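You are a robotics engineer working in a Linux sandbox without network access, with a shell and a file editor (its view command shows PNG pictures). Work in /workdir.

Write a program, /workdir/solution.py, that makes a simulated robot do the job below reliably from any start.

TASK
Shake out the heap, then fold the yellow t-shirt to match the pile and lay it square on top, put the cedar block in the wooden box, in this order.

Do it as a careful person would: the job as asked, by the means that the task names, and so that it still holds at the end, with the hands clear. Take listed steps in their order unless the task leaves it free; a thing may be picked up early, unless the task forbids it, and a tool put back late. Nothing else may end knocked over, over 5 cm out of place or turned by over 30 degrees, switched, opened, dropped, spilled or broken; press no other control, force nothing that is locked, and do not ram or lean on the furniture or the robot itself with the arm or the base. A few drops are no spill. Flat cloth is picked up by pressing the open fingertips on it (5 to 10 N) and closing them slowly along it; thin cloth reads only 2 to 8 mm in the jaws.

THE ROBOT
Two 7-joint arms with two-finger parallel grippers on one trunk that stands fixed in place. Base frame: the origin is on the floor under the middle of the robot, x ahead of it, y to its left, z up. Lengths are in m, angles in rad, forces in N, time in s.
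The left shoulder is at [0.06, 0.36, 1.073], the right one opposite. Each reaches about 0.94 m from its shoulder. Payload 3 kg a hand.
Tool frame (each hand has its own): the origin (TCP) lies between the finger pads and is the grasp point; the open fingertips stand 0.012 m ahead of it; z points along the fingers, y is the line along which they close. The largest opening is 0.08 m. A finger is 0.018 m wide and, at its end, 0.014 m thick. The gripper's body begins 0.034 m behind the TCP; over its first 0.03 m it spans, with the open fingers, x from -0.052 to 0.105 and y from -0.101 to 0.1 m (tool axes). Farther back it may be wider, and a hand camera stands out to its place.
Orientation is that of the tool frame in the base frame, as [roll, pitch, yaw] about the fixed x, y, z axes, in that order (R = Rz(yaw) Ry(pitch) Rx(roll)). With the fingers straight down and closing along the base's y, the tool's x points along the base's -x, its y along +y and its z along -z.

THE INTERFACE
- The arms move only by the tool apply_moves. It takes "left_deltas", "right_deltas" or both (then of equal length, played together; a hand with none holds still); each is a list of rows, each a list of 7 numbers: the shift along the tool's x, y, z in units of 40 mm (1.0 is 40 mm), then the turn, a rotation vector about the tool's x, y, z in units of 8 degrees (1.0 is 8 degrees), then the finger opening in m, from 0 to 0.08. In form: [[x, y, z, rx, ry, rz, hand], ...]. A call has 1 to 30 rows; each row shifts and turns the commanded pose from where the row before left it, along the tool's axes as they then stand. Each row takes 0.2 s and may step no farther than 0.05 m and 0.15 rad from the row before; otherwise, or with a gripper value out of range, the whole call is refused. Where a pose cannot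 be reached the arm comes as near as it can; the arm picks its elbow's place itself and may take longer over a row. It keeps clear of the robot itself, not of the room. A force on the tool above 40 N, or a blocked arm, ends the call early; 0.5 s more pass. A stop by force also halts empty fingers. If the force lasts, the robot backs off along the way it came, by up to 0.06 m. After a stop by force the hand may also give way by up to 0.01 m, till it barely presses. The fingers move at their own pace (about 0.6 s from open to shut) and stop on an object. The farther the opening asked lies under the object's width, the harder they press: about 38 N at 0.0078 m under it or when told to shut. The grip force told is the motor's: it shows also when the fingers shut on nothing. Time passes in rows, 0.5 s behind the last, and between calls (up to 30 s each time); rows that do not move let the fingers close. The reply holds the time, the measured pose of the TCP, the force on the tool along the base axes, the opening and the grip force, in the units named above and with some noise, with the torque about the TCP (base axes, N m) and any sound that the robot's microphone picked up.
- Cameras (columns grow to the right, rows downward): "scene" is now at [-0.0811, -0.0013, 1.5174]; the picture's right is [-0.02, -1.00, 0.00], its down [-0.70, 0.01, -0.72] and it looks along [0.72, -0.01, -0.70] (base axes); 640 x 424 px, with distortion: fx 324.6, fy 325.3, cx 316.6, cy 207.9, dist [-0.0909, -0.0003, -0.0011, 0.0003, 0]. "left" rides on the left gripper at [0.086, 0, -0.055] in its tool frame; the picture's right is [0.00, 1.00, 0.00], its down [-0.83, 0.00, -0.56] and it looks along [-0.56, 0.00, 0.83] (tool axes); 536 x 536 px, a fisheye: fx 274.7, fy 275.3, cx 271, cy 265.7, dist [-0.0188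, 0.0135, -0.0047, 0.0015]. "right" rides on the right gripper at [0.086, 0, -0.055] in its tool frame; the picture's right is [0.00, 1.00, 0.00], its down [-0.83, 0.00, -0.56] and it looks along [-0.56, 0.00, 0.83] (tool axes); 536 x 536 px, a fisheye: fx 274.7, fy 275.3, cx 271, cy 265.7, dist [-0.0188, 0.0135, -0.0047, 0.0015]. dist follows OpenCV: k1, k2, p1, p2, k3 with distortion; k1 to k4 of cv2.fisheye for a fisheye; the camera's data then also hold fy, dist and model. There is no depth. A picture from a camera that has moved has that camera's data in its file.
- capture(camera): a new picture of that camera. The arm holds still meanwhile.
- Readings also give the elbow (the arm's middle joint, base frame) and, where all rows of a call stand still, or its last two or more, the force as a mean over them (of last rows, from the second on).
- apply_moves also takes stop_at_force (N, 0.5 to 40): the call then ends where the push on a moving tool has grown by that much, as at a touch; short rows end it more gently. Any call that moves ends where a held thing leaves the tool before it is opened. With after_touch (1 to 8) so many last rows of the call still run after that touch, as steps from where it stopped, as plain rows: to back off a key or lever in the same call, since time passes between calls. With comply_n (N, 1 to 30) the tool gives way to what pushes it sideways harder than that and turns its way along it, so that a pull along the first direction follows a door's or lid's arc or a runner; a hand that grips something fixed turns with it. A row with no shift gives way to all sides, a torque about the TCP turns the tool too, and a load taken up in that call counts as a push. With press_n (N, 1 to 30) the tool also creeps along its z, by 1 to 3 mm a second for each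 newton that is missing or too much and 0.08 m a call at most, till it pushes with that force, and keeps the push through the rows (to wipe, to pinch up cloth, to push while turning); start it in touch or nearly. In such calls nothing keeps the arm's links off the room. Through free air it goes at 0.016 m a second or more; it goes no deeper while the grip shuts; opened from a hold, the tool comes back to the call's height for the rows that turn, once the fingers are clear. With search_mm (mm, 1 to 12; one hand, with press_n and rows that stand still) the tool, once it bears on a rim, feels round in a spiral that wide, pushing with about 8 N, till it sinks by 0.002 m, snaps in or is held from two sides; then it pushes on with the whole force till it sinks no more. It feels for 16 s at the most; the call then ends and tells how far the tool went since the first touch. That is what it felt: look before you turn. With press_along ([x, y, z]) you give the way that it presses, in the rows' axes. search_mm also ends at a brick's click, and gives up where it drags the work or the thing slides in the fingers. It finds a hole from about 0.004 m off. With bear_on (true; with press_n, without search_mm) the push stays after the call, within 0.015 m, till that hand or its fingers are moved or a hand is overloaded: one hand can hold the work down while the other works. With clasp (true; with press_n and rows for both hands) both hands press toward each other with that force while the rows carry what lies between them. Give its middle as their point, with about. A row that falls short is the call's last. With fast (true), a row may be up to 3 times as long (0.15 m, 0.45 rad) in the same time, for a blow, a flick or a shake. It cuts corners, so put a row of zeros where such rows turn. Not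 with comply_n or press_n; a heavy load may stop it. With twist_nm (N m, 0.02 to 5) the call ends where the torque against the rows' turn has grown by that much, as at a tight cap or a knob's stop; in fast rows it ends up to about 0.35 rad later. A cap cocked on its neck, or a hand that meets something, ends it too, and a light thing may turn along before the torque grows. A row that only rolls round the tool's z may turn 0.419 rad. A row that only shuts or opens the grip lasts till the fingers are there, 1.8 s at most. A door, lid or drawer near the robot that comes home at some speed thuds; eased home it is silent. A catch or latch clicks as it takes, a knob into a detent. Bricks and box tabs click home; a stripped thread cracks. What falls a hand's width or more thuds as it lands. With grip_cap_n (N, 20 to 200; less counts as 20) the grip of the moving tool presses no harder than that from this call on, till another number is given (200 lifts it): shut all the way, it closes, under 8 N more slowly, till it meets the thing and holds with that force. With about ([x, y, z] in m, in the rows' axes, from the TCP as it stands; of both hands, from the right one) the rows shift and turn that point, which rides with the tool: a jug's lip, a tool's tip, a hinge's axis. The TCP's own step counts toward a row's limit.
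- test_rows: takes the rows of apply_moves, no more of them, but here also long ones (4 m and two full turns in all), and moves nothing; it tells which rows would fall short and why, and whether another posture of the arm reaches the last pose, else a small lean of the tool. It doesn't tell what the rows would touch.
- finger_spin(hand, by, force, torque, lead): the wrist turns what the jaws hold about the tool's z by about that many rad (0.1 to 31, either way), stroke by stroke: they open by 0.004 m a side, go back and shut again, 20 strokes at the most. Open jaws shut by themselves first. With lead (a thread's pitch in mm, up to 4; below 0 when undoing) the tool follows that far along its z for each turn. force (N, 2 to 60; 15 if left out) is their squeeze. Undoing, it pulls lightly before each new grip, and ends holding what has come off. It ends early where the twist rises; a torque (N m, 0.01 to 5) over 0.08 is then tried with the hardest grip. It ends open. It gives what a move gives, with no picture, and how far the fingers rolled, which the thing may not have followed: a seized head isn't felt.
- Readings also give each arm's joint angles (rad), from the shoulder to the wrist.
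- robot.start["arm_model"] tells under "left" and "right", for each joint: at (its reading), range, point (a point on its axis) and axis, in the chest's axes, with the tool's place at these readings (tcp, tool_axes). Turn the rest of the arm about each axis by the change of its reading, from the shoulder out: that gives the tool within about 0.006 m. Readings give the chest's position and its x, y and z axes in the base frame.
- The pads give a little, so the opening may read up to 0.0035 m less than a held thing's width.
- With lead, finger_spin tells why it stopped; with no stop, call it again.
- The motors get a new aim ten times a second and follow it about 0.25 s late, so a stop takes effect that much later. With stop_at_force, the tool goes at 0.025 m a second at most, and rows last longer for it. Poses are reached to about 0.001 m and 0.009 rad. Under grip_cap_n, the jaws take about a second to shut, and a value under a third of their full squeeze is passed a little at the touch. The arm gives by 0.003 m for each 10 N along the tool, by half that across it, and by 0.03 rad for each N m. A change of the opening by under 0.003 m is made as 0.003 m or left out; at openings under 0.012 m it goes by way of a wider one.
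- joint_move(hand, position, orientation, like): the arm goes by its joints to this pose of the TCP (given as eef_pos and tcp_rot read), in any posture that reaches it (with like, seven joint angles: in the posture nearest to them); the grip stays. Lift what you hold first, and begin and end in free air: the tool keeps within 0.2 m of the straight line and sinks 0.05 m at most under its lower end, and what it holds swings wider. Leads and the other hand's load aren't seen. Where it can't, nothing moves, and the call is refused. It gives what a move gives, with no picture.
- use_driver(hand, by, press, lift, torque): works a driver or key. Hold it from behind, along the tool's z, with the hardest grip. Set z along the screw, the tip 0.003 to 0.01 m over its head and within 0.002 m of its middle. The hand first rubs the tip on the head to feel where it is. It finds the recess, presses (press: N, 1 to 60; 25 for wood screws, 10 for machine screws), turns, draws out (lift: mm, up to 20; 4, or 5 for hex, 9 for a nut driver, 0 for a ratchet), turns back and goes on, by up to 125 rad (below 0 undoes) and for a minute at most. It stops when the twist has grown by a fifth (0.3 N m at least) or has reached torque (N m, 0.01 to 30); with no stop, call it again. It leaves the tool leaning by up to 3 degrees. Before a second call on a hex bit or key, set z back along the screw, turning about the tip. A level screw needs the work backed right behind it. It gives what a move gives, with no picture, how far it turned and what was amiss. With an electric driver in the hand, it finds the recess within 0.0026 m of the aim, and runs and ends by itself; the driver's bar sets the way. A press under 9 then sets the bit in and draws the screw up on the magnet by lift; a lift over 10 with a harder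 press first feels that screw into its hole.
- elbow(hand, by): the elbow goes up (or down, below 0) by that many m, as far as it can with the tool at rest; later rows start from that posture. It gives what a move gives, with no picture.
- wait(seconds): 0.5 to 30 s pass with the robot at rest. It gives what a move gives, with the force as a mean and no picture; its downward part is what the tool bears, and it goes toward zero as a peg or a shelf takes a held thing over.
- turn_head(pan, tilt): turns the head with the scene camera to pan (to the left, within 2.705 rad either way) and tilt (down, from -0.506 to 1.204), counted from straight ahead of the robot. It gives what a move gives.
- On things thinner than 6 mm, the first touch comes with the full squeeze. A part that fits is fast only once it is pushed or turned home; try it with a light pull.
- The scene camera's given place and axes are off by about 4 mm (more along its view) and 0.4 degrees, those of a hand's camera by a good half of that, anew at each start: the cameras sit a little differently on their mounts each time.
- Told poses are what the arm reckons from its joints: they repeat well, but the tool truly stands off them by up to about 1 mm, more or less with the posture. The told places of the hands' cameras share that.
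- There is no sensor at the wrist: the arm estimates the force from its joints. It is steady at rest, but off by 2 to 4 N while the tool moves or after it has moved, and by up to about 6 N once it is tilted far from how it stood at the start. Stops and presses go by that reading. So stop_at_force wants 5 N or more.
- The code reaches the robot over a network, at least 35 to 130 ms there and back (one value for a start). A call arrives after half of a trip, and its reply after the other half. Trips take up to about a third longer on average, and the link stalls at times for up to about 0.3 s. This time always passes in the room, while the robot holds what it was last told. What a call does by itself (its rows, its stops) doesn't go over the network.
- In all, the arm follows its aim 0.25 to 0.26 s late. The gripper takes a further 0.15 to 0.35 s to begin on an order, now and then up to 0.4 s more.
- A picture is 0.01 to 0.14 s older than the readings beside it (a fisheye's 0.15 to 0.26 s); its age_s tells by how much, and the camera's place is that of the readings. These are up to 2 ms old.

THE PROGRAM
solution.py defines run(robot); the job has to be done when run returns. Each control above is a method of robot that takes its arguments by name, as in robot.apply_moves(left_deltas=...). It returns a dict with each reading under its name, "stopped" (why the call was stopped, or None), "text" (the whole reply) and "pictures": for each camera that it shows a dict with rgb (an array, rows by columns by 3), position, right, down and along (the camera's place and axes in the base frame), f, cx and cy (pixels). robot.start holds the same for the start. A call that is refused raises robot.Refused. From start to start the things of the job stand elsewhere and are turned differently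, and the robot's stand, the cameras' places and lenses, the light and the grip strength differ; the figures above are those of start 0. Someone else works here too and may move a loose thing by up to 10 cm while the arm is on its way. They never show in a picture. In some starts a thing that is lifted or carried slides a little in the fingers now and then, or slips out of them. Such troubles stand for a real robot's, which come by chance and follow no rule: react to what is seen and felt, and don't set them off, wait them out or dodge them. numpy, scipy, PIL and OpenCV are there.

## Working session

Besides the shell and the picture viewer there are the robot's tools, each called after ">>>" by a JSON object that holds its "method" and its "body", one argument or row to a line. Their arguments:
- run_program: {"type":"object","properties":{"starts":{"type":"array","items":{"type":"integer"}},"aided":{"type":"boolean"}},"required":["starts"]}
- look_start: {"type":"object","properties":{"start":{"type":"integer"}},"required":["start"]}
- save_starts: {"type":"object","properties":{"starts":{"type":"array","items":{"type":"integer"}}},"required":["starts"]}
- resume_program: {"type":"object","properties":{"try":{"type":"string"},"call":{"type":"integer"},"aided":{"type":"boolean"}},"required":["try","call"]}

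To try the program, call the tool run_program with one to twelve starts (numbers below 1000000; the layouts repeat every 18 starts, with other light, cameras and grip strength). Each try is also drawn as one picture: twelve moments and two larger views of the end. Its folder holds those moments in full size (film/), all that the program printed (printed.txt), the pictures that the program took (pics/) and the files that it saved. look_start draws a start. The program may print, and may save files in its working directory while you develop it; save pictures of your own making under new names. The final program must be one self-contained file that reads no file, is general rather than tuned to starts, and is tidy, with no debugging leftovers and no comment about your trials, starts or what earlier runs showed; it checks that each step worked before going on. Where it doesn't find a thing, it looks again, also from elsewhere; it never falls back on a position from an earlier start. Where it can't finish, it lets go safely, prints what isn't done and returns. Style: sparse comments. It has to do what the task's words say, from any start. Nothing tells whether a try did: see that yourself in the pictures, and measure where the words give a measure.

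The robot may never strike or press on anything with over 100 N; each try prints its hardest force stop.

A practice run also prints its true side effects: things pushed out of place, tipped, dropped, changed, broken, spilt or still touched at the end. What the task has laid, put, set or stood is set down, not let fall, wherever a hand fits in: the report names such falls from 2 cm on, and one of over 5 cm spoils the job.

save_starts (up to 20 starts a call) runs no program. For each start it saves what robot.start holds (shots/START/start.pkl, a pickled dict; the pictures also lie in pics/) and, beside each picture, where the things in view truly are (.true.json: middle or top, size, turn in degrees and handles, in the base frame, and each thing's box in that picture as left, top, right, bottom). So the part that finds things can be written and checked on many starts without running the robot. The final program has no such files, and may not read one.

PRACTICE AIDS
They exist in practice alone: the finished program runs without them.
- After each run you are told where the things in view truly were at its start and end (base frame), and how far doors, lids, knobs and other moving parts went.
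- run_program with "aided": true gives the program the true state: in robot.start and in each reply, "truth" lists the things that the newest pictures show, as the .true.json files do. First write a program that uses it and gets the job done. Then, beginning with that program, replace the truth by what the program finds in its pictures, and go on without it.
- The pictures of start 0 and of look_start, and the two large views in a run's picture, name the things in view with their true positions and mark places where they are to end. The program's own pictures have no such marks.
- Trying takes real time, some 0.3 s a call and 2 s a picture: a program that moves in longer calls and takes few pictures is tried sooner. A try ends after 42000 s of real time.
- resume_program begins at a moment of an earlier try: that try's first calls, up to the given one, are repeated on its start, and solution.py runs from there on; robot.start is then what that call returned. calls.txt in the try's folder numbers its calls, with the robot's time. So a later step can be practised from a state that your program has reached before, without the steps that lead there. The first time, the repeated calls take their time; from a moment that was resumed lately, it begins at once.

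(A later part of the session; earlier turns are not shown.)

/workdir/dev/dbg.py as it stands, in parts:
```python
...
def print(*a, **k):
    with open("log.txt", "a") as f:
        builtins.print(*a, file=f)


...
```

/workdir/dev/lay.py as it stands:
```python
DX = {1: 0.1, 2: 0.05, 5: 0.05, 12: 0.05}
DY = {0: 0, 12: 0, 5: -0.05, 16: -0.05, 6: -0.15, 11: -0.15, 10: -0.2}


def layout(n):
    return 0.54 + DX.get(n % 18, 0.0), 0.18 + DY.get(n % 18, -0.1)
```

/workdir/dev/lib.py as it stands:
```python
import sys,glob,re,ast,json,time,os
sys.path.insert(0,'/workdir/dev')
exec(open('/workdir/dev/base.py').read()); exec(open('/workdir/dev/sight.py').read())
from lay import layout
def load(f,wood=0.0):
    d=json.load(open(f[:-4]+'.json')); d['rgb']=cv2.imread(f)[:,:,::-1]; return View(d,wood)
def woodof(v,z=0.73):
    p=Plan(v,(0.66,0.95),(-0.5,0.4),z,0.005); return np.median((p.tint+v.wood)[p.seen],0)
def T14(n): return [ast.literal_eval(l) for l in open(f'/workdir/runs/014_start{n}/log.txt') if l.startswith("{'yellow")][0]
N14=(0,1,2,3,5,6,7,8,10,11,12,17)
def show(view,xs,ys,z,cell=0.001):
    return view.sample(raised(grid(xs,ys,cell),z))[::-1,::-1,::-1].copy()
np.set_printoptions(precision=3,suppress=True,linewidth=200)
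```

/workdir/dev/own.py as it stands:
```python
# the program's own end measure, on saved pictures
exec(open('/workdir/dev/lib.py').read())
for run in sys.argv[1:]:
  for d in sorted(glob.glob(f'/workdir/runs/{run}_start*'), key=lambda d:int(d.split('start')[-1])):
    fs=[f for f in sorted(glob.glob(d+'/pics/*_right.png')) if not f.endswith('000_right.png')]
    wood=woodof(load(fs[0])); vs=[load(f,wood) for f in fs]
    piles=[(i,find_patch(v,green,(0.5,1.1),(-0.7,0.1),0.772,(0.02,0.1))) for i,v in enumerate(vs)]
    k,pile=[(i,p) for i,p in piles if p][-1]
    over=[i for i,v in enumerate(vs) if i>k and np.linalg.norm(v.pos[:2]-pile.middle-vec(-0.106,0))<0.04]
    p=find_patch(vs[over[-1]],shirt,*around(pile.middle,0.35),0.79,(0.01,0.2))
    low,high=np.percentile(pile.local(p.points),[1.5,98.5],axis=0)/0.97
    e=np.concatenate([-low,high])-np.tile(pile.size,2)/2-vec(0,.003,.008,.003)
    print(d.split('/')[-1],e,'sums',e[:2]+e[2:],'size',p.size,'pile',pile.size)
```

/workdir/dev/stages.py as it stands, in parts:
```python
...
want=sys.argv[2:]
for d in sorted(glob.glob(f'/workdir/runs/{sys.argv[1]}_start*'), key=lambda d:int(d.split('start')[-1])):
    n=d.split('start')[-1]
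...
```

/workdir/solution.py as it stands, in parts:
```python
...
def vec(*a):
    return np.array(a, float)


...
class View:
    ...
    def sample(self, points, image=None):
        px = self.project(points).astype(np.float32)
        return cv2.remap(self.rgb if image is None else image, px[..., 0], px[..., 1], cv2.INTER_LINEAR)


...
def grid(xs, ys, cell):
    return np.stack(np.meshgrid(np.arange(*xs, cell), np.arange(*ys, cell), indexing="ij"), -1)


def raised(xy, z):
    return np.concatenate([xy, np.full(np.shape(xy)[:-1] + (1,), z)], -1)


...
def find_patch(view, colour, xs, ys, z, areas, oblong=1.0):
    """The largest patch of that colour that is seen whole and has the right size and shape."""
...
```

>>> {"method": "run_program", "body": {
  "starts": [102,103,104,105,106,107,108,109,110,111,114,115]
}}

```text
start 102: the program ran to its end; ended at 149 s after 78 calls; force stops 0; side effects: none; picture: runs/035_start102/film.png
truly, at the start (base frame, m): yellow t-shirt middle [0.749, 0.277, 0.762], its own corners (two of the hem, then the upper outer ends) [[0.745, 0.356, 0.731], [0.754, 0.284, 0.731], [0.651, 0.228, 0.731], [0.826, 0.332, 0.731]], the middle of its top edge [0.727, 0.193, 0.735], 20% lying open; cedar block middle [0.637, -0.421, 0.74], turned -99.0 degrees; wooden box top [0.782, -0.205, 0.735], turned -88.0 degrees; folded green t-shirt middle [0.774, -0.172, 0.766], turned -87.0 degrees; folded blue t-shirt middle [0.787, -0.178, 0.745], turned -89.0 degrees; wooden box middle [0.782, -0.205, 0.75], turned -88.0 degrees; pink basket middle [0.829, 0.586, 0.772], turned -8.0 degrees
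truly, at the end (base frame, m): yellow t-shirt middle [0.768, -0.17, 0.788], its own corners (two of the hem, then the upper outer ends) [[0.85, -0.149, 0.789], [0.852, -0.189, 0.783], [0.781, -0.114, 0.778], [0.788, -0.209, 0.786]], the middle of its top edge [0.882, -0.177, 0.778], 28% lying open; cedar block middle [0.77, -0.318, 0.745], turned 3.0 degrees; wooden box top [0.782, -0.205, 0.735], turned -88.0 degrees; folded green t-shirt middle [0.774, -0.172, 0.766], turned -87.0 degrees; wooden box middle [0.782, -0.205, 0.75], turned -88.0 degrees; folded blue t-shirt middle [0.787, -0.178, 0.745], turned -89.0 degrees; pink basket middle [0.829, 0.586, 0.772], turned -8.0 degrees

start 103: the program ran to its end; ended at 155 s after 78 calls; force stops 0; side effects: none; picture: runs/035_start103/film.png
truly, at the start (base frame, m): yellow t-shirt middle [0.699, 0.177, 0.762], its own corners (two of the hem, then the upper outer ends) [[0.695, 0.256, 0.731], [0.704, 0.184, 0.731], [0.601, 0.128, 0.731], [0.776, 0.232, 0.731]], the middle of its top edge [0.677, 0.093, 0.735], 20% lying open; cedar block middle [0.626, -0.543, 0.74], turned -63.0 degrees; wooden box top [0.746, -0.308, 0.735], turned -86.0 degrees; folded green t-shirt middle [0.737, -0.275, 0.766], turned -85.0 degrees; folded blue t-shirt middle [0.751, -0.279, 0.745], turned -88.0 degrees; wooden box middle [0.746, -0.308, 0.75], turned -86.0 degrees
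truly, at the end (base frame, m): yellow t-shirt middle [0.725, -0.268, 0.787], its own corners (two of the hem, then the upper outer ends) [[0.798, -0.222, 0.788], [0.821, -0.283, 0.778], [0.751, -0.211, 0.778], [0.734, -0.305, 0.785]], the middle of its top edge [0.84, -0.259, 0.778], 29% lying open; cedar block middle [0.729, -0.413, 0.745], turned 3.0 degrees; wooden box top [0.746, -0.308, 0.735], turned -86.0 degrees; pink basket middle [0.733, 0.466, 0.772], turned 3.0 degrees; folded green t-shirt middle [0.737, -0.275, 0.766], turned -85.0 degrees; wooden box middle [0.746, -0.308, 0.75], turned -86.0 degrees; folded blue t-shirt middle [0.751, -0.279, 0.745], turned -88.0 degrees

start 104: the program ran to its end; ended at 151 s after 80 calls; force stops 0; side effects: none; picture: runs/035_start104/film.png
truly, at the start (base frame, m): yellow t-shirt middle [0.681, 0.183, 0.762], its own corners (two of the hem, then the upper outer ends) [[0.685, 0.104, 0.731], [0.676, 0.176, 0.731], [0.779, 0.232, 0.731], [0.604, 0.128, 0.731]], the middle of its top edge [0.703, 0.267, 0.735], 21% lying open; cedar block middle [0.609, -0.546, 0.74], turned -78.0 degrees; wooden box top [0.752, -0.31, 0.735], turned -92.0 degrees; folded green t-shirt middle [0.746, -0.276, 0.766], turned -91.0 degrees; folded blue t-shirt middle [0.757, -0.286, 0.745], turned -93.0 degrees; wooden box middle [0.752, -0.31, 0.75], turned -92.0 degrees
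truly, at the end (base frame, m): yellow t-shirt middle [0.74, -0.275, 0.787], its own corners (two of the hem, then the upper outer ends) [[0.823, -0.257, 0.778], [0.832, -0.301, 0.78], [0.771, -0.219, 0.777], [0.751, -0.307, 0.784]], the middle of its top edge [0.855, -0.284, 0.778], 29% lying open; cedar block middle [0.727, -0.419, 0.745], turned -2.0 degrees; wooden box top [0.752, -0.31, 0.735], turned -92.0 degrees; folded green t-shirt middle [0.746, -0.276, 0.766], turned -91.0 degrees; pink basket middle [0.757, 0.468, 0.772], turned -2.0 degrees; wooden box middle [0.752, -0.31, 0.75], turned -92.0 degrees; folded blue t-shirt middle [0.757, -0.286, 0.745], turned -93.0 degrees

start 105: the program ran to its end; ended at 148 s after 78 calls; force stops 0; side effects: none; picture: runs/035_start105/film.png
truly, at the start (base frame, m): yellow t-shirt middle [0.699, 0.177, 0.762], its own corners (two of the hem, then the upper outer ends) [[0.695, 0.256, 0.731], [0.704, 0.184, 0.731], [0.601, 0.128, 0.731], [0.776, 0.232, 0.731]], the middle of its top edge [0.677, 0.093, 0.735], 20% lying open; cedar block middle [0.589, -0.534, 0.74], turned -104.0 degrees; wooden box top [0.732, -0.312, 0.735], turned -90.0 degrees; folded green t-shirt middle [0.725, -0.279, 0.766], turned -89.0 degrees; folded blue t-shirt middle [0.736, -0.287, 0.745], turned -92.0 degrees; wooden box middle [0.732, -0.312, 0.75], turned -90.0 degrees
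truly, at the end (base frame, m): yellow t-shirt middle [0.715, -0.272, 0.788], its own corners (two of the hem, then the upper outer ends) [[0.79, -0.218, 0.79], [0.808, -0.286, 0.778], [0.751, -0.211, 0.778], [0.724, -0.318, 0.786]], the middle of its top edge [0.829, -0.268, 0.778], 28% lying open; cedar block middle [0.712, -0.417, 0.745], turned 2.0 degrees; wooden box top [0.732, -0.312, 0.735], turned -90.0 degrees; folded green t-shirt middle [0.725, -0.279, 0.766], turned -89.0 degrees; wooden box middle [0.732, -0.312, 0.75], turned -90.0 degrees; folded blue t-shirt middle [0.736, -0.287, 0.745], turned -92.0 degrees; pink basket middle [0.767, 0.492, 0.772], turned -5.0 degrees

start 106: the program ran to its end; ended at 175 s after 91 calls; force stops 0; side effects: none; picture: runs/035_start106/film.png
truly, at the start (base frame, m): yellow t-shirt middle [0.699, 0.227, 0.762], its own corners (two of the hem, then the upper outer ends) [[0.695, 0.306, 0.731], [0.704, 0.234, 0.731], [0.601, 0.178, 0.731], [0.776, 0.282, 0.731]], the middle of its top edge [0.677, 0.143, 0.735], 20% lying open; cedar block middle [0.629, -0.475, 0.74], turned -77.0 degrees; wooden box top [0.74, -0.26, 0.735], turned -88.0 degrees; folded green t-shirt middle [0.732, -0.227, 0.766], turned -86.0 degrees; folded blue t-shirt middle [0.745, -0.233, 0.745], turned -89.0 degrees; wooden box middle [0.74, -0.26, 0.75], turned -88.0 degrees
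truly, at the end (base frame, m): yellow t-shirt middle [0.732, -0.224, 0.788], its own corners (two of the hem, then the upper outer ends) [[0.803, -0.184, 0.784], [0.832, -0.253, 0.779], [0.765, -0.173, 0.778], [0.728, -0.158, 0.781]], the middle of its top edge [0.847, -0.226, 0.776], 29% lying open; cedar block middle [0.728, -0.37, 0.745], turned 3.0 degrees; wooden box top [0.74, -0.26, 0.735], turned -88.0 degrees; folded green t-shirt middle [0.732, -0.227, 0.766], turned -86.0 degrees; pink basket middle [0.756, 0.515, 0.772], turned 3.0 degrees; wooden box middle [0.74, -0.26, 0.75], turned -88.0 degrees; folded blue t-shirt middle [0.745, -0.233, 0.745], turned -89.0 degrees

start 107: the program ran to its end; ended at 150 s after 78 calls; force stops 0; side effects: none; picture: runs/035_start107/film.png
truly, at the start (base frame, m): yellow t-shirt middle [0.681, 0.183, 0.762], its own corners (two of the hem, then the upper outer ends) [[0.685, 0.104, 0.731], [0.676, 0.176, 0.731], [0.779, 0.232, 0.731], [0.604, 0.128, 0.731]], the middle of its top edge [0.703, 0.267, 0.735], 21% lying open; cedar block middle [0.626, -0.54, 0.74], turned -64.0 degrees; wooden box top [0.71, -0.308, 0.735], turned -86.0 degrees; folded green t-shirt middle [0.701, -0.276, 0.766], turned -85.0 degrees; folded blue t-shirt middle [0.715, -0.28, 0.745], turned -88.0 degrees; wooden box middle [0.71, -0.308, 0.75], turned -86.0 degrees; pink basket middle [0.736, 0.485, 0.772], turned -2.0 degrees
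truly, at the end (base frame, m): yellow t-shirt middle [0.691, -0.268, 0.787], its own corners (two of the hem, then the upper outer ends) [[0.735, -0.209, 0.797], [0.79, -0.279, 0.779], [0.714, -0.2, 0.778], [0.71, -0.302, 0.785]], the middle of its top edge [0.806, -0.269, 0.778], 28% lying open; cedar block middle [0.696, -0.416, 0.745], turned 3.0 degrees; wooden box top [0.71, -0.308, 0.735], turned -86.0 degrees; folded green t-shirt middle [0.701, -0.276, 0.766], turned -85.0 degrees; pink basket middle [0.736, 0.485, 0.772], turned -2.0 degrees; wooden box middle [0.71, -0.308, 0.75], turned -86.0 degrees; folded blue t-shirt middle [0.715, -0.28, 0.745], turned -88.0 degrees

start 108: the program ran to its end; ended at 156 s after 79 calls; force stops 0; side effects: none; picture: runs/035_start108/film.png
truly, at the start (base frame, m): yellow t-shirt middle [0.699, 0.277, 0.762], its own corners (two of the hem, then the upper outer ends) [[0.695, 0.356, 0.731], [0.704, 0.284, 0.731], [0.601, 0.228, 0.731], [0.776, 0.332, 0.731]], the middle of its top edge [0.677, 0.193, 0.735], 20% lying open; cedar block middle [0.63, -0.443, 0.74], turned -76.0 degrees; wooden box top [0.72, -0.215, 0.735], turned -94.0 degrees; folded green t-shirt middle [0.716, -0.181, 0.766], turned -92.0 degrees; folded blue t-shirt middle [0.726, -0.192, 0.745], turned -95.0 degrees; wooden box middle [0.72, -0.215, 0.75], turned -94.0 degrees
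truly, at the end (base frame, m): yellow t-shirt middle [0.709, -0.175, 0.787], its own corners (two of the hem, then the upper outer ends) [[0.8, -0.15, 0.778], [0.806, -0.2, 0.78], [0.748, -0.118, 0.777], [0.718, -0.211, 0.786]], the middle of its top edge [0.821, -0.182, 0.778], 28% lying open; cedar block middle [0.689, -0.318, 0.745], turned -4.0 degrees; wooden box top [0.72, -0.215, 0.735], turned -94.0 degrees; folded green t-shirt middle [0.716, -0.181, 0.766], turned -92.0 degrees; wooden box middle [0.72, -0.215, 0.75], turned -94.0 degrees; folded blue t-shirt middle [0.726, -0.192, 0.745], turned -95.0 degrees; pink basket middle [0.763, 0.581, 0.772], turned 14.0 degrees

start 109: the program ran to its end; ended at 160 s after 78 calls; force stops 0; side effects: none; picture: runs/035_start109/film.png
truly, at the start (base frame, m): yellow t-shirt middle [0.799, 0.177, 0.762], its own corners (two of the hem, then the upper outer ends) [[0.795, 0.256, 0.731], [0.804, 0.184, 0.731], [0.701, 0.128, 0.731], [0.876, 0.232, 0.731]], the middle of its top edge [0.777, 0.093, 0.735], 20% lying open; cedar block middle [0.712, -0.528, 0.74], turned -97.0 degrees; wooden box top [0.825, -0.31, 0.735], turned -90.0 degrees
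truly, at the end (base frame, m): yellow t-shirt middle [0.817, -0.269, 0.789], its own corners (two of the hem, then the upper outer ends) [[0.901, -0.236, 0.785], [0.911, -0.293, 0.782], [0.847, -0.208, 0.778], [0.832, -0.262, 0.781]], the middle of its top edge [0.925, -0.28, 0.779], 27% lying open; cedar block middle [0.805, -0.42, 0.745], turned 0.0 degrees; wooden box top [0.825, -0.31, 0.735], turned -90.0 degrees; folded green t-shirt middle [0.818, -0.277, 0.766], turned -89.0 degrees; wooden box middle [0.825, -0.31, 0.75], turned -90.0 degrees; folded blue t-shirt middle [0.829, -0.284, 0.745], turned -91.0 degrees; pink basket middle [0.873, 0.497, 0.772], turned 8.0 degrees

start 110: the program ran to its end; ended at 158 s after 85 calls; force stops 0; side effects: none; picture: runs/035_start110/film.png
truly, at the start (base frame, m): yellow t-shirt middle [0.731, 0.183, 0.762], its own corners (two of the hem, then the upper outer ends) [[0.735, 0.104, 0.731], [0.726, 0.176, 0.731], [0.829, 0.232, 0.731], [0.654, 0.128, 0.731]], the middle of its top edge [0.753, 0.267, 0.735], 21% lying open; cedar block middle [0.67, -0.542, 0.74], turned -70.0 degrees; wooden box top [0.775, -0.31, 0.735], turned -90.0 degrees; folded green t-shirt middle [0.768, -0.277, 0.766], turned -89.0 degrees; wooden box middle [0.775, -0.31, 0.75], turned -90.0 degrees; folded blue t-shirt middle [0.779, -0.284, 0.745], turned -91.0 degrees; pink basket middle [0.788, 0.464, 0.772], turned -1.0 degrees
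truly, at the end (base frame, m): yellow t-shirt middle [0.76, -0.272, 0.787], its own corners (two of the hem, then the upper outer ends) [[0.854, -0.242, 0.789], [0.856, -0.297, 0.784], [0.792, -0.217, 0.777], [0.771, -0.309, 0.786]], the middle of its top edge [0.866, -0.277, 0.778], 27% lying open; cedar block middle [0.749, -0.41, 0.745], turned 0.0 degrees; wooden box top [0.775, -0.31, 0.735], turned -90.0 degrees; folded green t-shirt middle [0.768, -0.277, 0.766], turned -89.0 degrees; pink basket middle [0.788, 0.464, 0.772], turned -1.0 degrees; wooden box middle [0.775, -0.31, 0.75], turned -90.0 degrees; folded blue t-shirt middle [0.779, -0.284, 0.745], turned -91.0 degrees

start 111: the program ran to its end; ended at 160 s after 90 calls; force stops 0; side effects: none; picture: runs/035_start111/film.png
truly, at the start (base frame, m): yellow t-shirt middle [0.699, 0.177, 0.762], its own corners (two of the hem, then the upper outer ends) [[0.695, 0.256, 0.731], [0.704, 0.184, 0.731], [0.601, 0.128, 0.731], [0.776, 0.232, 0.731]], the middle of its top edge [0.677, 0.093, 0.735], 20% lying open; cedar block middle [0.59, -0.517, 0.74], turned -92.0 degrees; wooden box top [0.719, -0.307, 0.735], turned -84.0 degrees; folded green t-shirt middle [0.709, -0.274, 0.766], turned -82.0 degrees; folded blue t-shirt middle [0.722, -0.276, 0.745], turned -85.0 degrees; wooden box middle [0.719, -0.307, 0.75], turned -84.0 degrees
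truly, at the end (base frame, m): yellow t-shirt middle [0.704, -0.267, 0.787], its own corners (two of the hem, then the upper outer ends) [[0.784, -0.226, 0.785], [0.806, -0.276, 0.782], [0.733, -0.201, 0.778], [0.721, -0.297, 0.785]], the middle of its top edge [0.815, -0.259, 0.779], 28% lying open; cedar block middle [0.711, -0.415, 0.745], turned 6.0 degrees; wooden box top [0.719, -0.307, 0.735], turned -84.0 degrees; folded green t-shirt middle [0.709, -0.274, 0.766], turned -82.0 degrees; wooden box middle [0.719, -0.307, 0.75], turned -84.0 degrees; folded blue t-shirt middle [0.722, -0.276, 0.745], turned -85.0 degrees; pink basket middle [0.776, 0.505, 0.772], turned -2.0 degrees
Moving the block: the block was missed

start 114: the program ran to its end; ended at 164 s after 82 calls; force stops 0; side effects: none; picture: runs/035_start114/film.png
truly, at the start (base frame, m): yellow t-shirt middle [0.681, 0.133, 0.762], its own corners (two of the hem, then the upper outer ends) [[0.685, 0.054, 0.731], [0.676, 0.126, 0.731], [0.779, 0.182, 0.731], [0.604, 0.078, 0.731]], the middle of its top edge [0.703, 0.217, 0.735], 21% lying open; cedar block middle [0.611, -0.578, 0.74], turned -91.0 degrees; wooden box top [0.708, -0.361, 0.735], turned -94.0 degrees; folded green t-shirt middle [0.704, -0.328, 0.766], turned -92.0 degrees; folded blue t-shirt middle [0.714, -0.339, 0.745], turned -95.0 degrees; wooden box middle [0.708, -0.361, 0.75], turned -94.0 degrees
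truly, at the end (base frame, m): yellow t-shirt middle [0.696, -0.319, 0.787], its own corners (two of the hem, then the upper outer ends) [[0.766, -0.297, 0.785], [0.796, -0.361, 0.779], [0.73, -0.273, 0.777], [0.699, -0.329, 0.782]], the middle of its top edge [0.812, -0.329, 0.778], 29% lying open; cedar block middle [0.679, -0.463, 0.745], turned -4.0 degrees; wooden box top [0.708, -0.361, 0.735], turned -94.0 degrees; folded green t-shirt middle [0.704, -0.328, 0.766], turned -92.0 degrees; wooden box middle [0.708, -0.361, 0.75], turned -94.0 degrees; pink basket middle [0.743, 0.43, 0.772], turned 0.0 degrees; folded blue t-shirt middle [0.714, -0.339, 0.745], turned -95.0 degrees

start 115: the program ran to its end; ended at 176 s after 95 calls; force stops 0; side effects: none; picture: runs/035_start115/film.png
truly, at the start (base frame, m): yellow t-shirt middle [0.681, 0.183, 0.762], its own corners (two of the hem, then the upper outer ends) [[0.685, 0.104, 0.731], [0.676, 0.176, 0.731], [0.779, 0.232, 0.731], [0.604, 0.128, 0.731]], the middle of its top edge [0.703, 0.267, 0.735], 21% lying open; cedar block middle [0.623, -0.519, 0.74], turned -79.0 degrees; wooden box top [0.741, -0.306, 0.735], turned -85.0 degrees; folded green t-shirt middle [0.732, -0.273, 0.766], turned -84.0 degrees; folded blue t-shirt middle [0.745, -0.276, 0.745], turned -86.0 degrees; wooden box middle [0.741, -0.306, 0.75], turned -85.0 degrees; pink basket middle [0.728, 0.477, 0.772], turned 7.0 degrees
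truly, at the end (base frame, m): yellow t-shirt middle [0.723, -0.268, 0.787], its own corners (two of the hem, then the upper outer ends) [[0.804, -0.227, 0.78], [0.817, -0.286, 0.784], [0.745, -0.214, 0.778], [0.737, -0.297, 0.783]], the middle of its top edge [0.829, -0.261, 0.778], 28% lying open; cedar block middle [0.728, -0.412, 0.745], turned 5.0 degrees; wooden box top [0.741, -0.306, 0.735], turned -85.0 degrees; pink basket middle [0.728, 0.477, 0.772], turned 7.0 degrees; folded green t-shirt middle [0.732, -0.273, 0.766], turned -84.0 degrees; wooden box middle [0.741, -0.306, 0.75], turned -85.0 degrees; folded blue t-shirt middle [0.745, -0.276, 0.745], turned -86.0 degrees
```

```bash
cd /workdir; cmp solution.py dev/final_035.py; grep -H . runs/035_start*/printed.txt; python3 dev/own.py 035; python3 dev/judge.py 035; for d in runs/035_start*; do echo $d scene pics $(ls $d/pics/*_scene.png | wc -l) left $(ls $d/pics/*_left.png | wc -l) right $(ls $d/pics/*_right.png | wc -l); done
```

```text
runs/035_start111/printed.txt:Moving the block: the block was missed
035_start102 [ 0.003  0.001 -0.007 -0.003] sums [-0.003 -0.001] size [0.209 0.181] pile [0.207 0.177]
035_start103 [ 0.003 -0.008 -0.006  0.005] sums [-0.003 -0.002] size [0.214 0.182] pile [0.209 0.178]
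035_start104 [-0.003 -0.001 -0.001  0.001] sums [-0.004  0.001] size [0.208 0.182] pile [0.205 0.176]
035_start105 [ 0.002 -0.006 -0.006 -0.002] sums [-0.004 -0.008] size [0.21  0.177] pile [0.206 0.179]
035_start106 [-0.008  0.004  0.002  0.008] sums [-0.006  0.012] size [0.209 0.194] pile [0.207 0.176]
035_start107 [ 0.002 -0.008 -0.005  0.004] sums [-0.002 -0.003] size [0.214 0.18 ] pile [0.209 0.177]
035_start108 [ 0.001 -0.006 -0.002  0.005] sums [-0.001 -0.001] size [0.211 0.182] pile [0.206 0.176]
035_start109 [-0.005 -0.004 -0.005  0.005] sums [-0.011  0.002] size [0.206 0.186] pile [0.209 0.178]
035_start110 [-0.    -0.005 -0.01   0.005] sums [-0.01  0.  ] size [0.203 0.183] pile [0.206 0.177]
035_start111 [-0.003 -0.007 -0.003  0.006] sums [-0.006 -0.001] size [0.209 0.184] pile [0.209 0.178]
035_start114 [ 0.001 -0.004 -0.004  0.01 ] sums [-0.003  0.006] size [0.21 0.19] pile [0.207 0.177]
035_start115 [ 0.001 -0.003 -0.012  0.009] sums [-0.011  0.005] size [0.207 0.19 ] pile [0.21  0.179]
035_start102 views 2 edges near,right,far,left [ 0.01   0.004 -0.003  0.003] size [0.222 0.188] pile [0.215 0.181] turn -5.0 loose 0.003
035_start103 views 2 edges near,right,far,left [ 0.003 -0.006  0.004  0.007] size [0.223 0.183] pile [0.216 0.182] turn 0.5 loose 0.002
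035_start104 views 2 edges near,right,far,left [-0.003  0.001  0.006  0.005] size [0.215 0.186] pile [0.212 0.18 ] turn -0.5 loose 0.003
035_start105 views 2 edges near,right,far,left [ 0.002 -0.005  0.003  0.001] size [0.221 0.18 ] pile [0.216 0.184] turn 1.5 loose 0.005
035_start106 views 2 edges near,right,far,left [-0.007  0.005  0.009  0.017] size [0.217 0.203] pile [0.215 0.181] turn 2.0 loose 0.012
035_start107 views 2 edges near,right,far,left [ 0.002 -0.007  0.005  0.006] size [0.222 0.182] pile [0.216 0.183] turn 1.0 loose 0.006
035_start108 views 2 edges near,right,far,left [ 0.001 -0.005  0.01   0.007] size [0.225 0.183] pile [0.214 0.182] turn 1.0 loose 0.004
035_start109 views 2 edges near,right,far,left [ 0.    -0.001  0.006  0.007] size [0.224 0.188] pile [0.217 0.182] turn -1.0 loose 0.004
035_start110 views 3 edges near,right,far,left [-0.003 -0.002 -0.003  0.004] size [0.21  0.184] pile [0.216 0.182] turn -0.5 loose 0.001
035_start111 views 2 edges near,right,far,left [ 0.    -0.004  0.008  0.008] size [0.225 0.186] pile [0.217 0.182] turn 3.0 loose 0.005
035_start114 views 2 edges near,right,far,left [ 0.002 -0.004  0.004  0.013] size [0.221 0.191] pile [0.215 0.182] turn 0.5 loose 0.003
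035_start115 views 2 edges near,right,far,left [ 0.    -0.001 -0.     0.011] size [0.218 0.193] pile [0.218 0.183] turn 1.0 loose 0.005
runs/035_start102 scene pics 5 left 6 right 9
runs/035_start103 scene pics 5 left 6 right 9
runs/035_start104 scene pics 5 left 7 right 9
runs/035_start105 scene pics 5 left 6 right 9
runs/035_start106 scene pics 5 left 6 right 11
runs/035_start107 scene pics 5 left 6 right 9
runs/035_start108 scene pics 5 left 6 right 9
runs/035_start109 scene pics 5 left 6 right 9
runs/035_start110 scene pics 5 left 6 right 10
runs/035_start111 scene pics 5 left 6 right 11
runs/035_start114 scene pics 6 left 6 right 10
runs/035_start115 scene pics 6 left 6 right 12
```

View /workdir/pics/a.png

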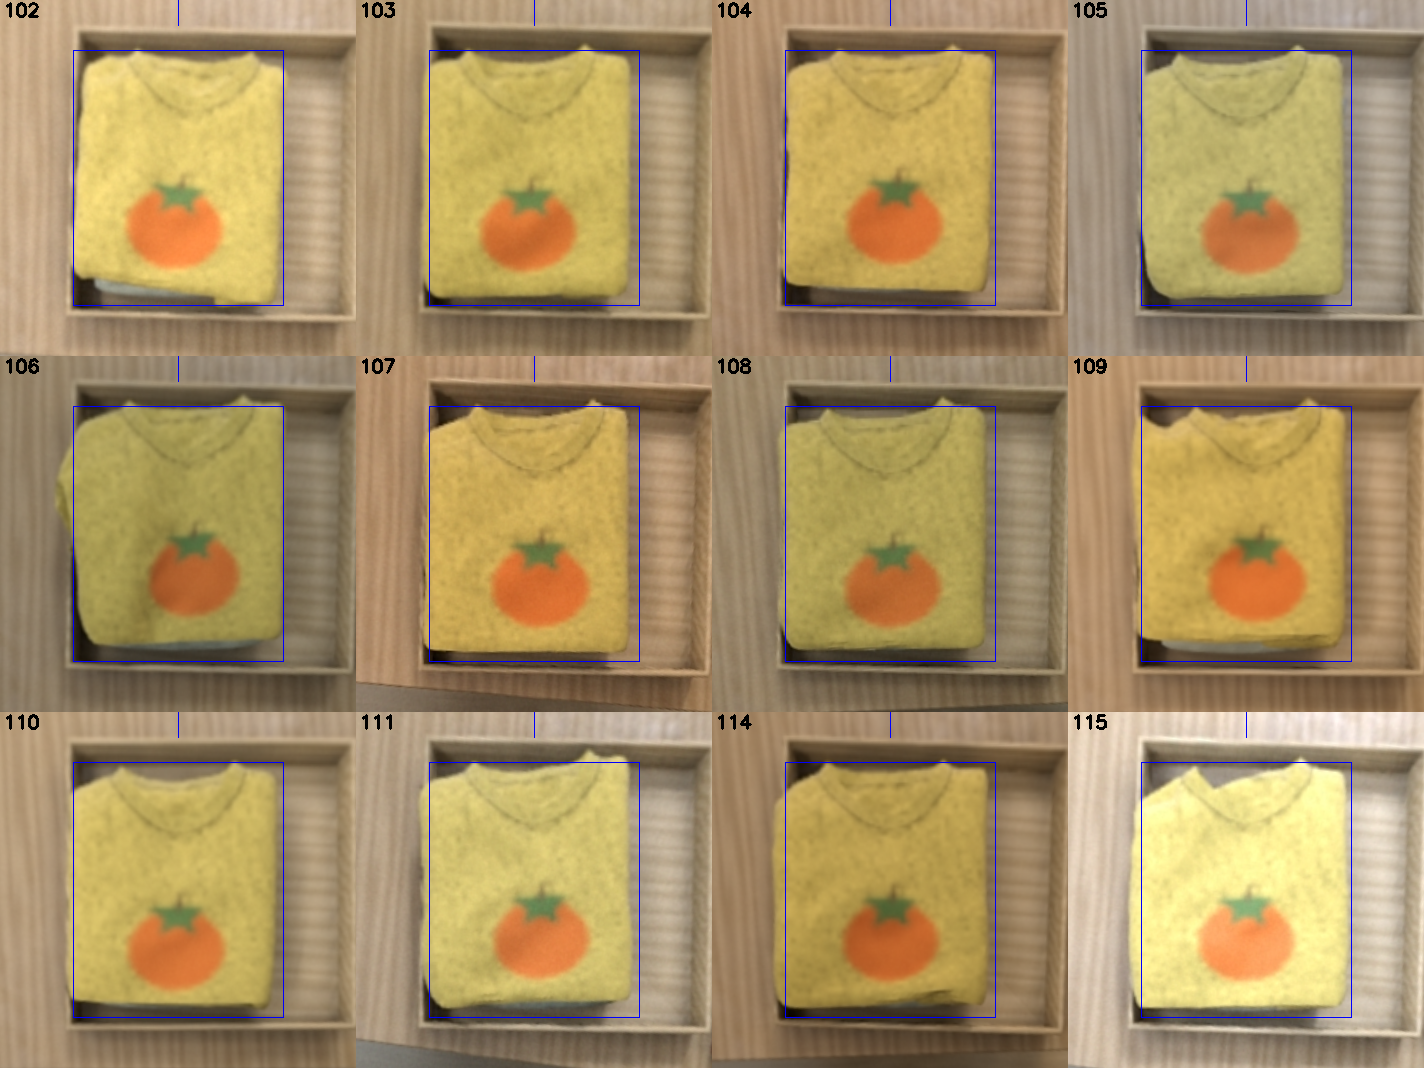

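```bash
cd /workdir; cat > dev/ends.py <<'P'
exec(open('/workdir/dev/lib.py').read())
ims=[]
for d in sorted(glob.glob(f'/workdir/runs/{sys.argv[1]}_start*'), key=lambda d:int(d.split('start')[-1])):
    fs=[f for f in sorted(glob.glob(d+'/pics/*_right.png')) if not f.endswith('000_right.png')]
    wood=woodof(load(fs[0])); vs=[load(f,wood) for f in fs]
    piles=[(i,find_patch(v,green,(0.5,1.1),(-0.7,0.1),0.771,(0.02,0.1))) for i,v in enumerate(vs)]
    k,pile=[(i,p) for i,p in piles if p][-1]
    bl=[find_patch(v,cedar,(0.54,1.0),pile.middle[1]+vec(-.55,.3),0.75,(0.001,0.005),1.4) for v in vs[k+1:]]
    print(d.split('start')[-1],[tuple(map(float,b.middle.round(3))) for b in bl if b])
    g=grid((-.16,.16-1e-6),(-.2,.12-1e-6),0.0009)
    im=vs[-1].sample(raised(pile.middle+g@pile.axes,0.78))[::-1,::-1,::-1].copy()
    cv2.putText(im,d.split('start')[-1],(3,16),0,0.6,(0,0,0),2); ims.append(im)
cv2.imwrite('/workdir/pics/a.png',np.vstack([np.hstack(ims[i:i+4]) for i in range(0,len(ims),4)]))
P
python3 dev/ends.py 035; for n in 102 106 110 114 115; do echo $n $(ls runs/035_start$n/pics/*.png | xargs -n1 basename | sed 's/.png//' | tr '\n' ' '); grep -v "apply_moves\|capture" runs/035_start$n/calls.txt | tr '\n' ';'; echo; done; grep -n "truth\|open(\|#D" solution.py; grep -c "" solution.py
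```

```text
102 [(0.64, -0.421), (0.638, -0.422), (0.637, -0.421), (0.639, -0.422), (0.769, -0.32)]
103 [(0.623, -0.539), (0.623, -0.539), (0.621, -0.543), (0.623, -0.545), (0.723, -0.415)]
104 [(0.611, -0.541), (0.612, -0.542), (0.609, -0.546), (0.612, -0.547), (0.722, -0.422)]
105 [(0.587, -0.532), (0.588, -0.534), (0.584, -0.536), (0.586, -0.533), (0.704, -0.419)]
106 [(0.634, -0.468), (0.634, -0.468), (0.631, -0.473), (0.707, -0.188), (0.703, -0.488), (0.707, -0.489), (0.728, -0.37)]
107 [(0.625, -0.534), (0.625, -0.534), (0.623, -0.538), (0.626, -0.541), (0.695, -0.416)]
108 [(0.625, -0.434), (0.626, -0.437), (0.624, -0.441), (0.627, -0.443), (0.681, -0.317)]
109 [(0.712, -0.53), (0.713, -0.527), (0.711, -0.531), (0.712, -0.53), (0.803, -0.423)]
110 [(0.662, -0.538), (0.662, -0.535), (0.664, -0.536), (0.662, -0.54), (0.664, -0.544), (0.742, -0.409)]
111 [(0.59, -0.511), (0.591, -0.512), (0.589, -0.516), (0.59, -0.515), (0.617, -0.561), (0.619, -0.563), (0.71, -0.413)]
114 [(0.607, -0.571), (0.606, -0.572), (0.606, -0.576), (0.607, -0.577), (0.672, -0.462)]
115 [(0.615, -0.518), (0.615, -0.517), (0.616, -0.519), (0.617, -0.522), (0.699, -0.542), (0.703, -0.543), (0.72, -0.413)]
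102 000_left 000_right 000_scene 003_scene 004_left 005_right 008_left 017_scene 018_right 025_scene 030_left 037_scene 046_left 057_left 059_right 071_right 081_right 083_right 085_right 097_right
1 1.2 s turn_head;13 25.4 s wait;
106 000_left 000_right 000_scene 003_scene 004_left 005_right 008_left 018_scene 019_right 025_scene 030_left 036_scene 046_left 058_left 059_right 072_right 082_right 084_right 086_right 098_right 100_right 112_right
1 1.2 s turn_head;13 28.7 s wait;36 73.1 s joint_move;
110 000_left 000_right 000_scene 003_scene 004_left 005_right 008_left 018_scene 019_right 025_scene 030_left 037_scene 046_left 057_left 058_right 071_right 079_right 089_right 091_right 093_right 105_right
1 1.1 s turn_head;13 29.5 s wait;
114 000_left 000_right 000_scene 003_scene 004_left 005_right 008_left 017_scene 018_right 022_scene 023_right 029_scene 034_left 041_scene 050_left 062_left 063_right 075_right 085_right 087_right 089_right 101_right
1 1.2 s turn_head;13 25.6 s wait;17 32.8 s wait;
115 000_left 000_right 000_scene 003_scene 004_left 005_right 008_left 017_scene 018_right 022_scene 023_right 029_scene 034_left 040_scene 049_left 062_left 063_right 076_right 085_right 087_right 089_right 101_right 103_right 115_right
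1 1.2 s turn_head;13 25.8 s wait;17 32.8 s wait;49 95.9 s joint_move;
1012
```

View /workdir/pics/a.png

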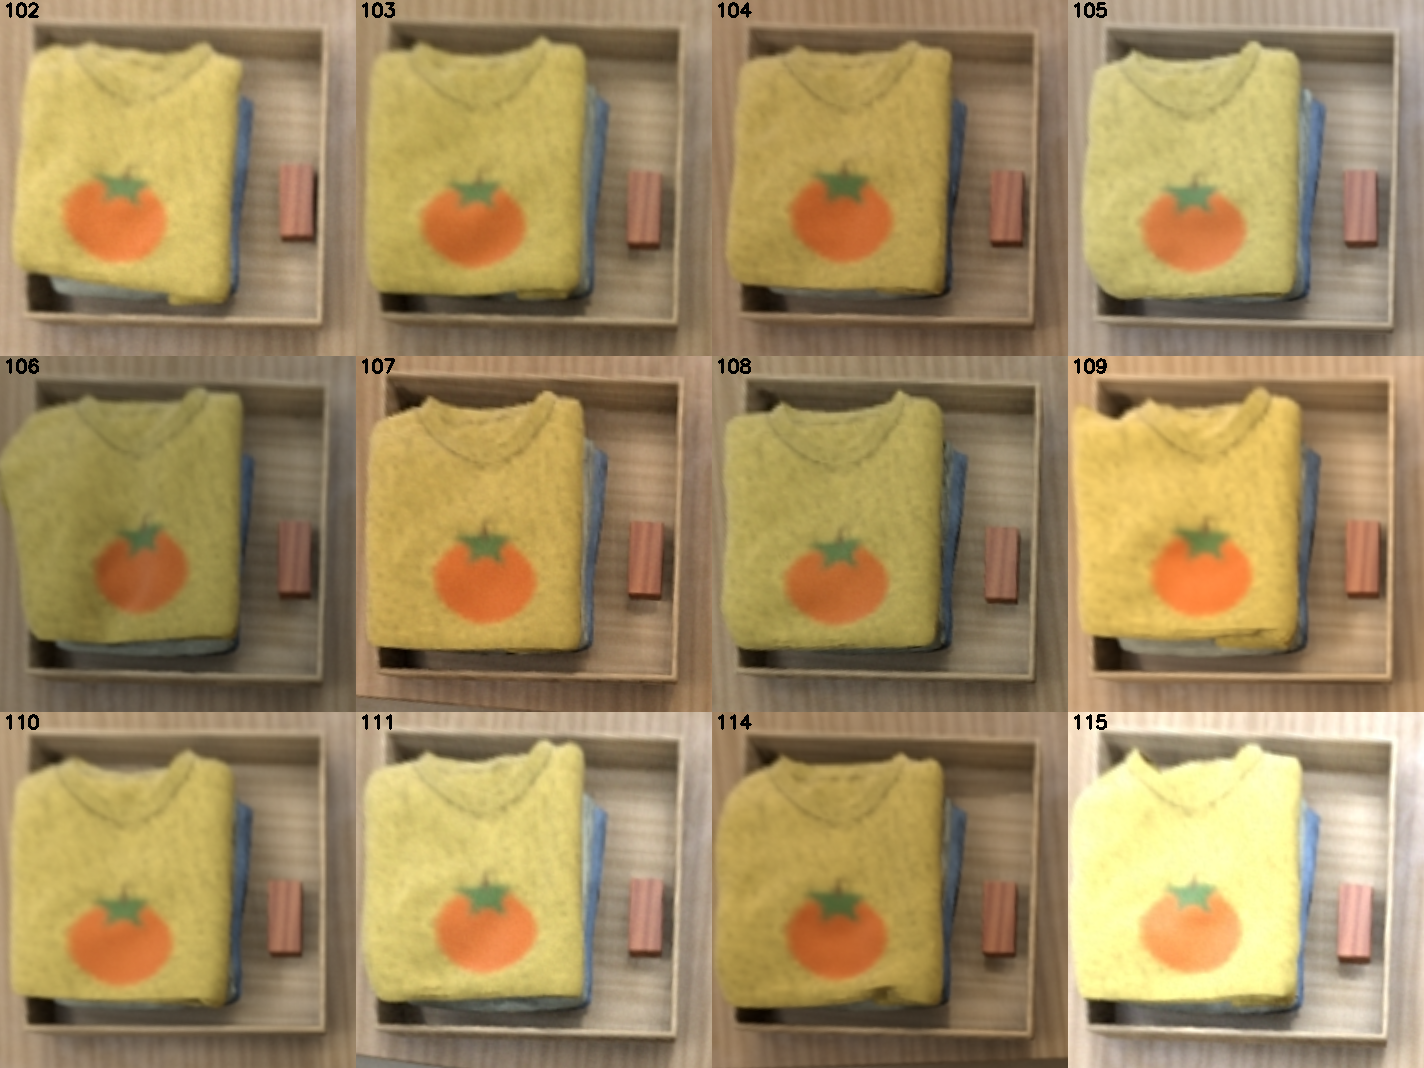

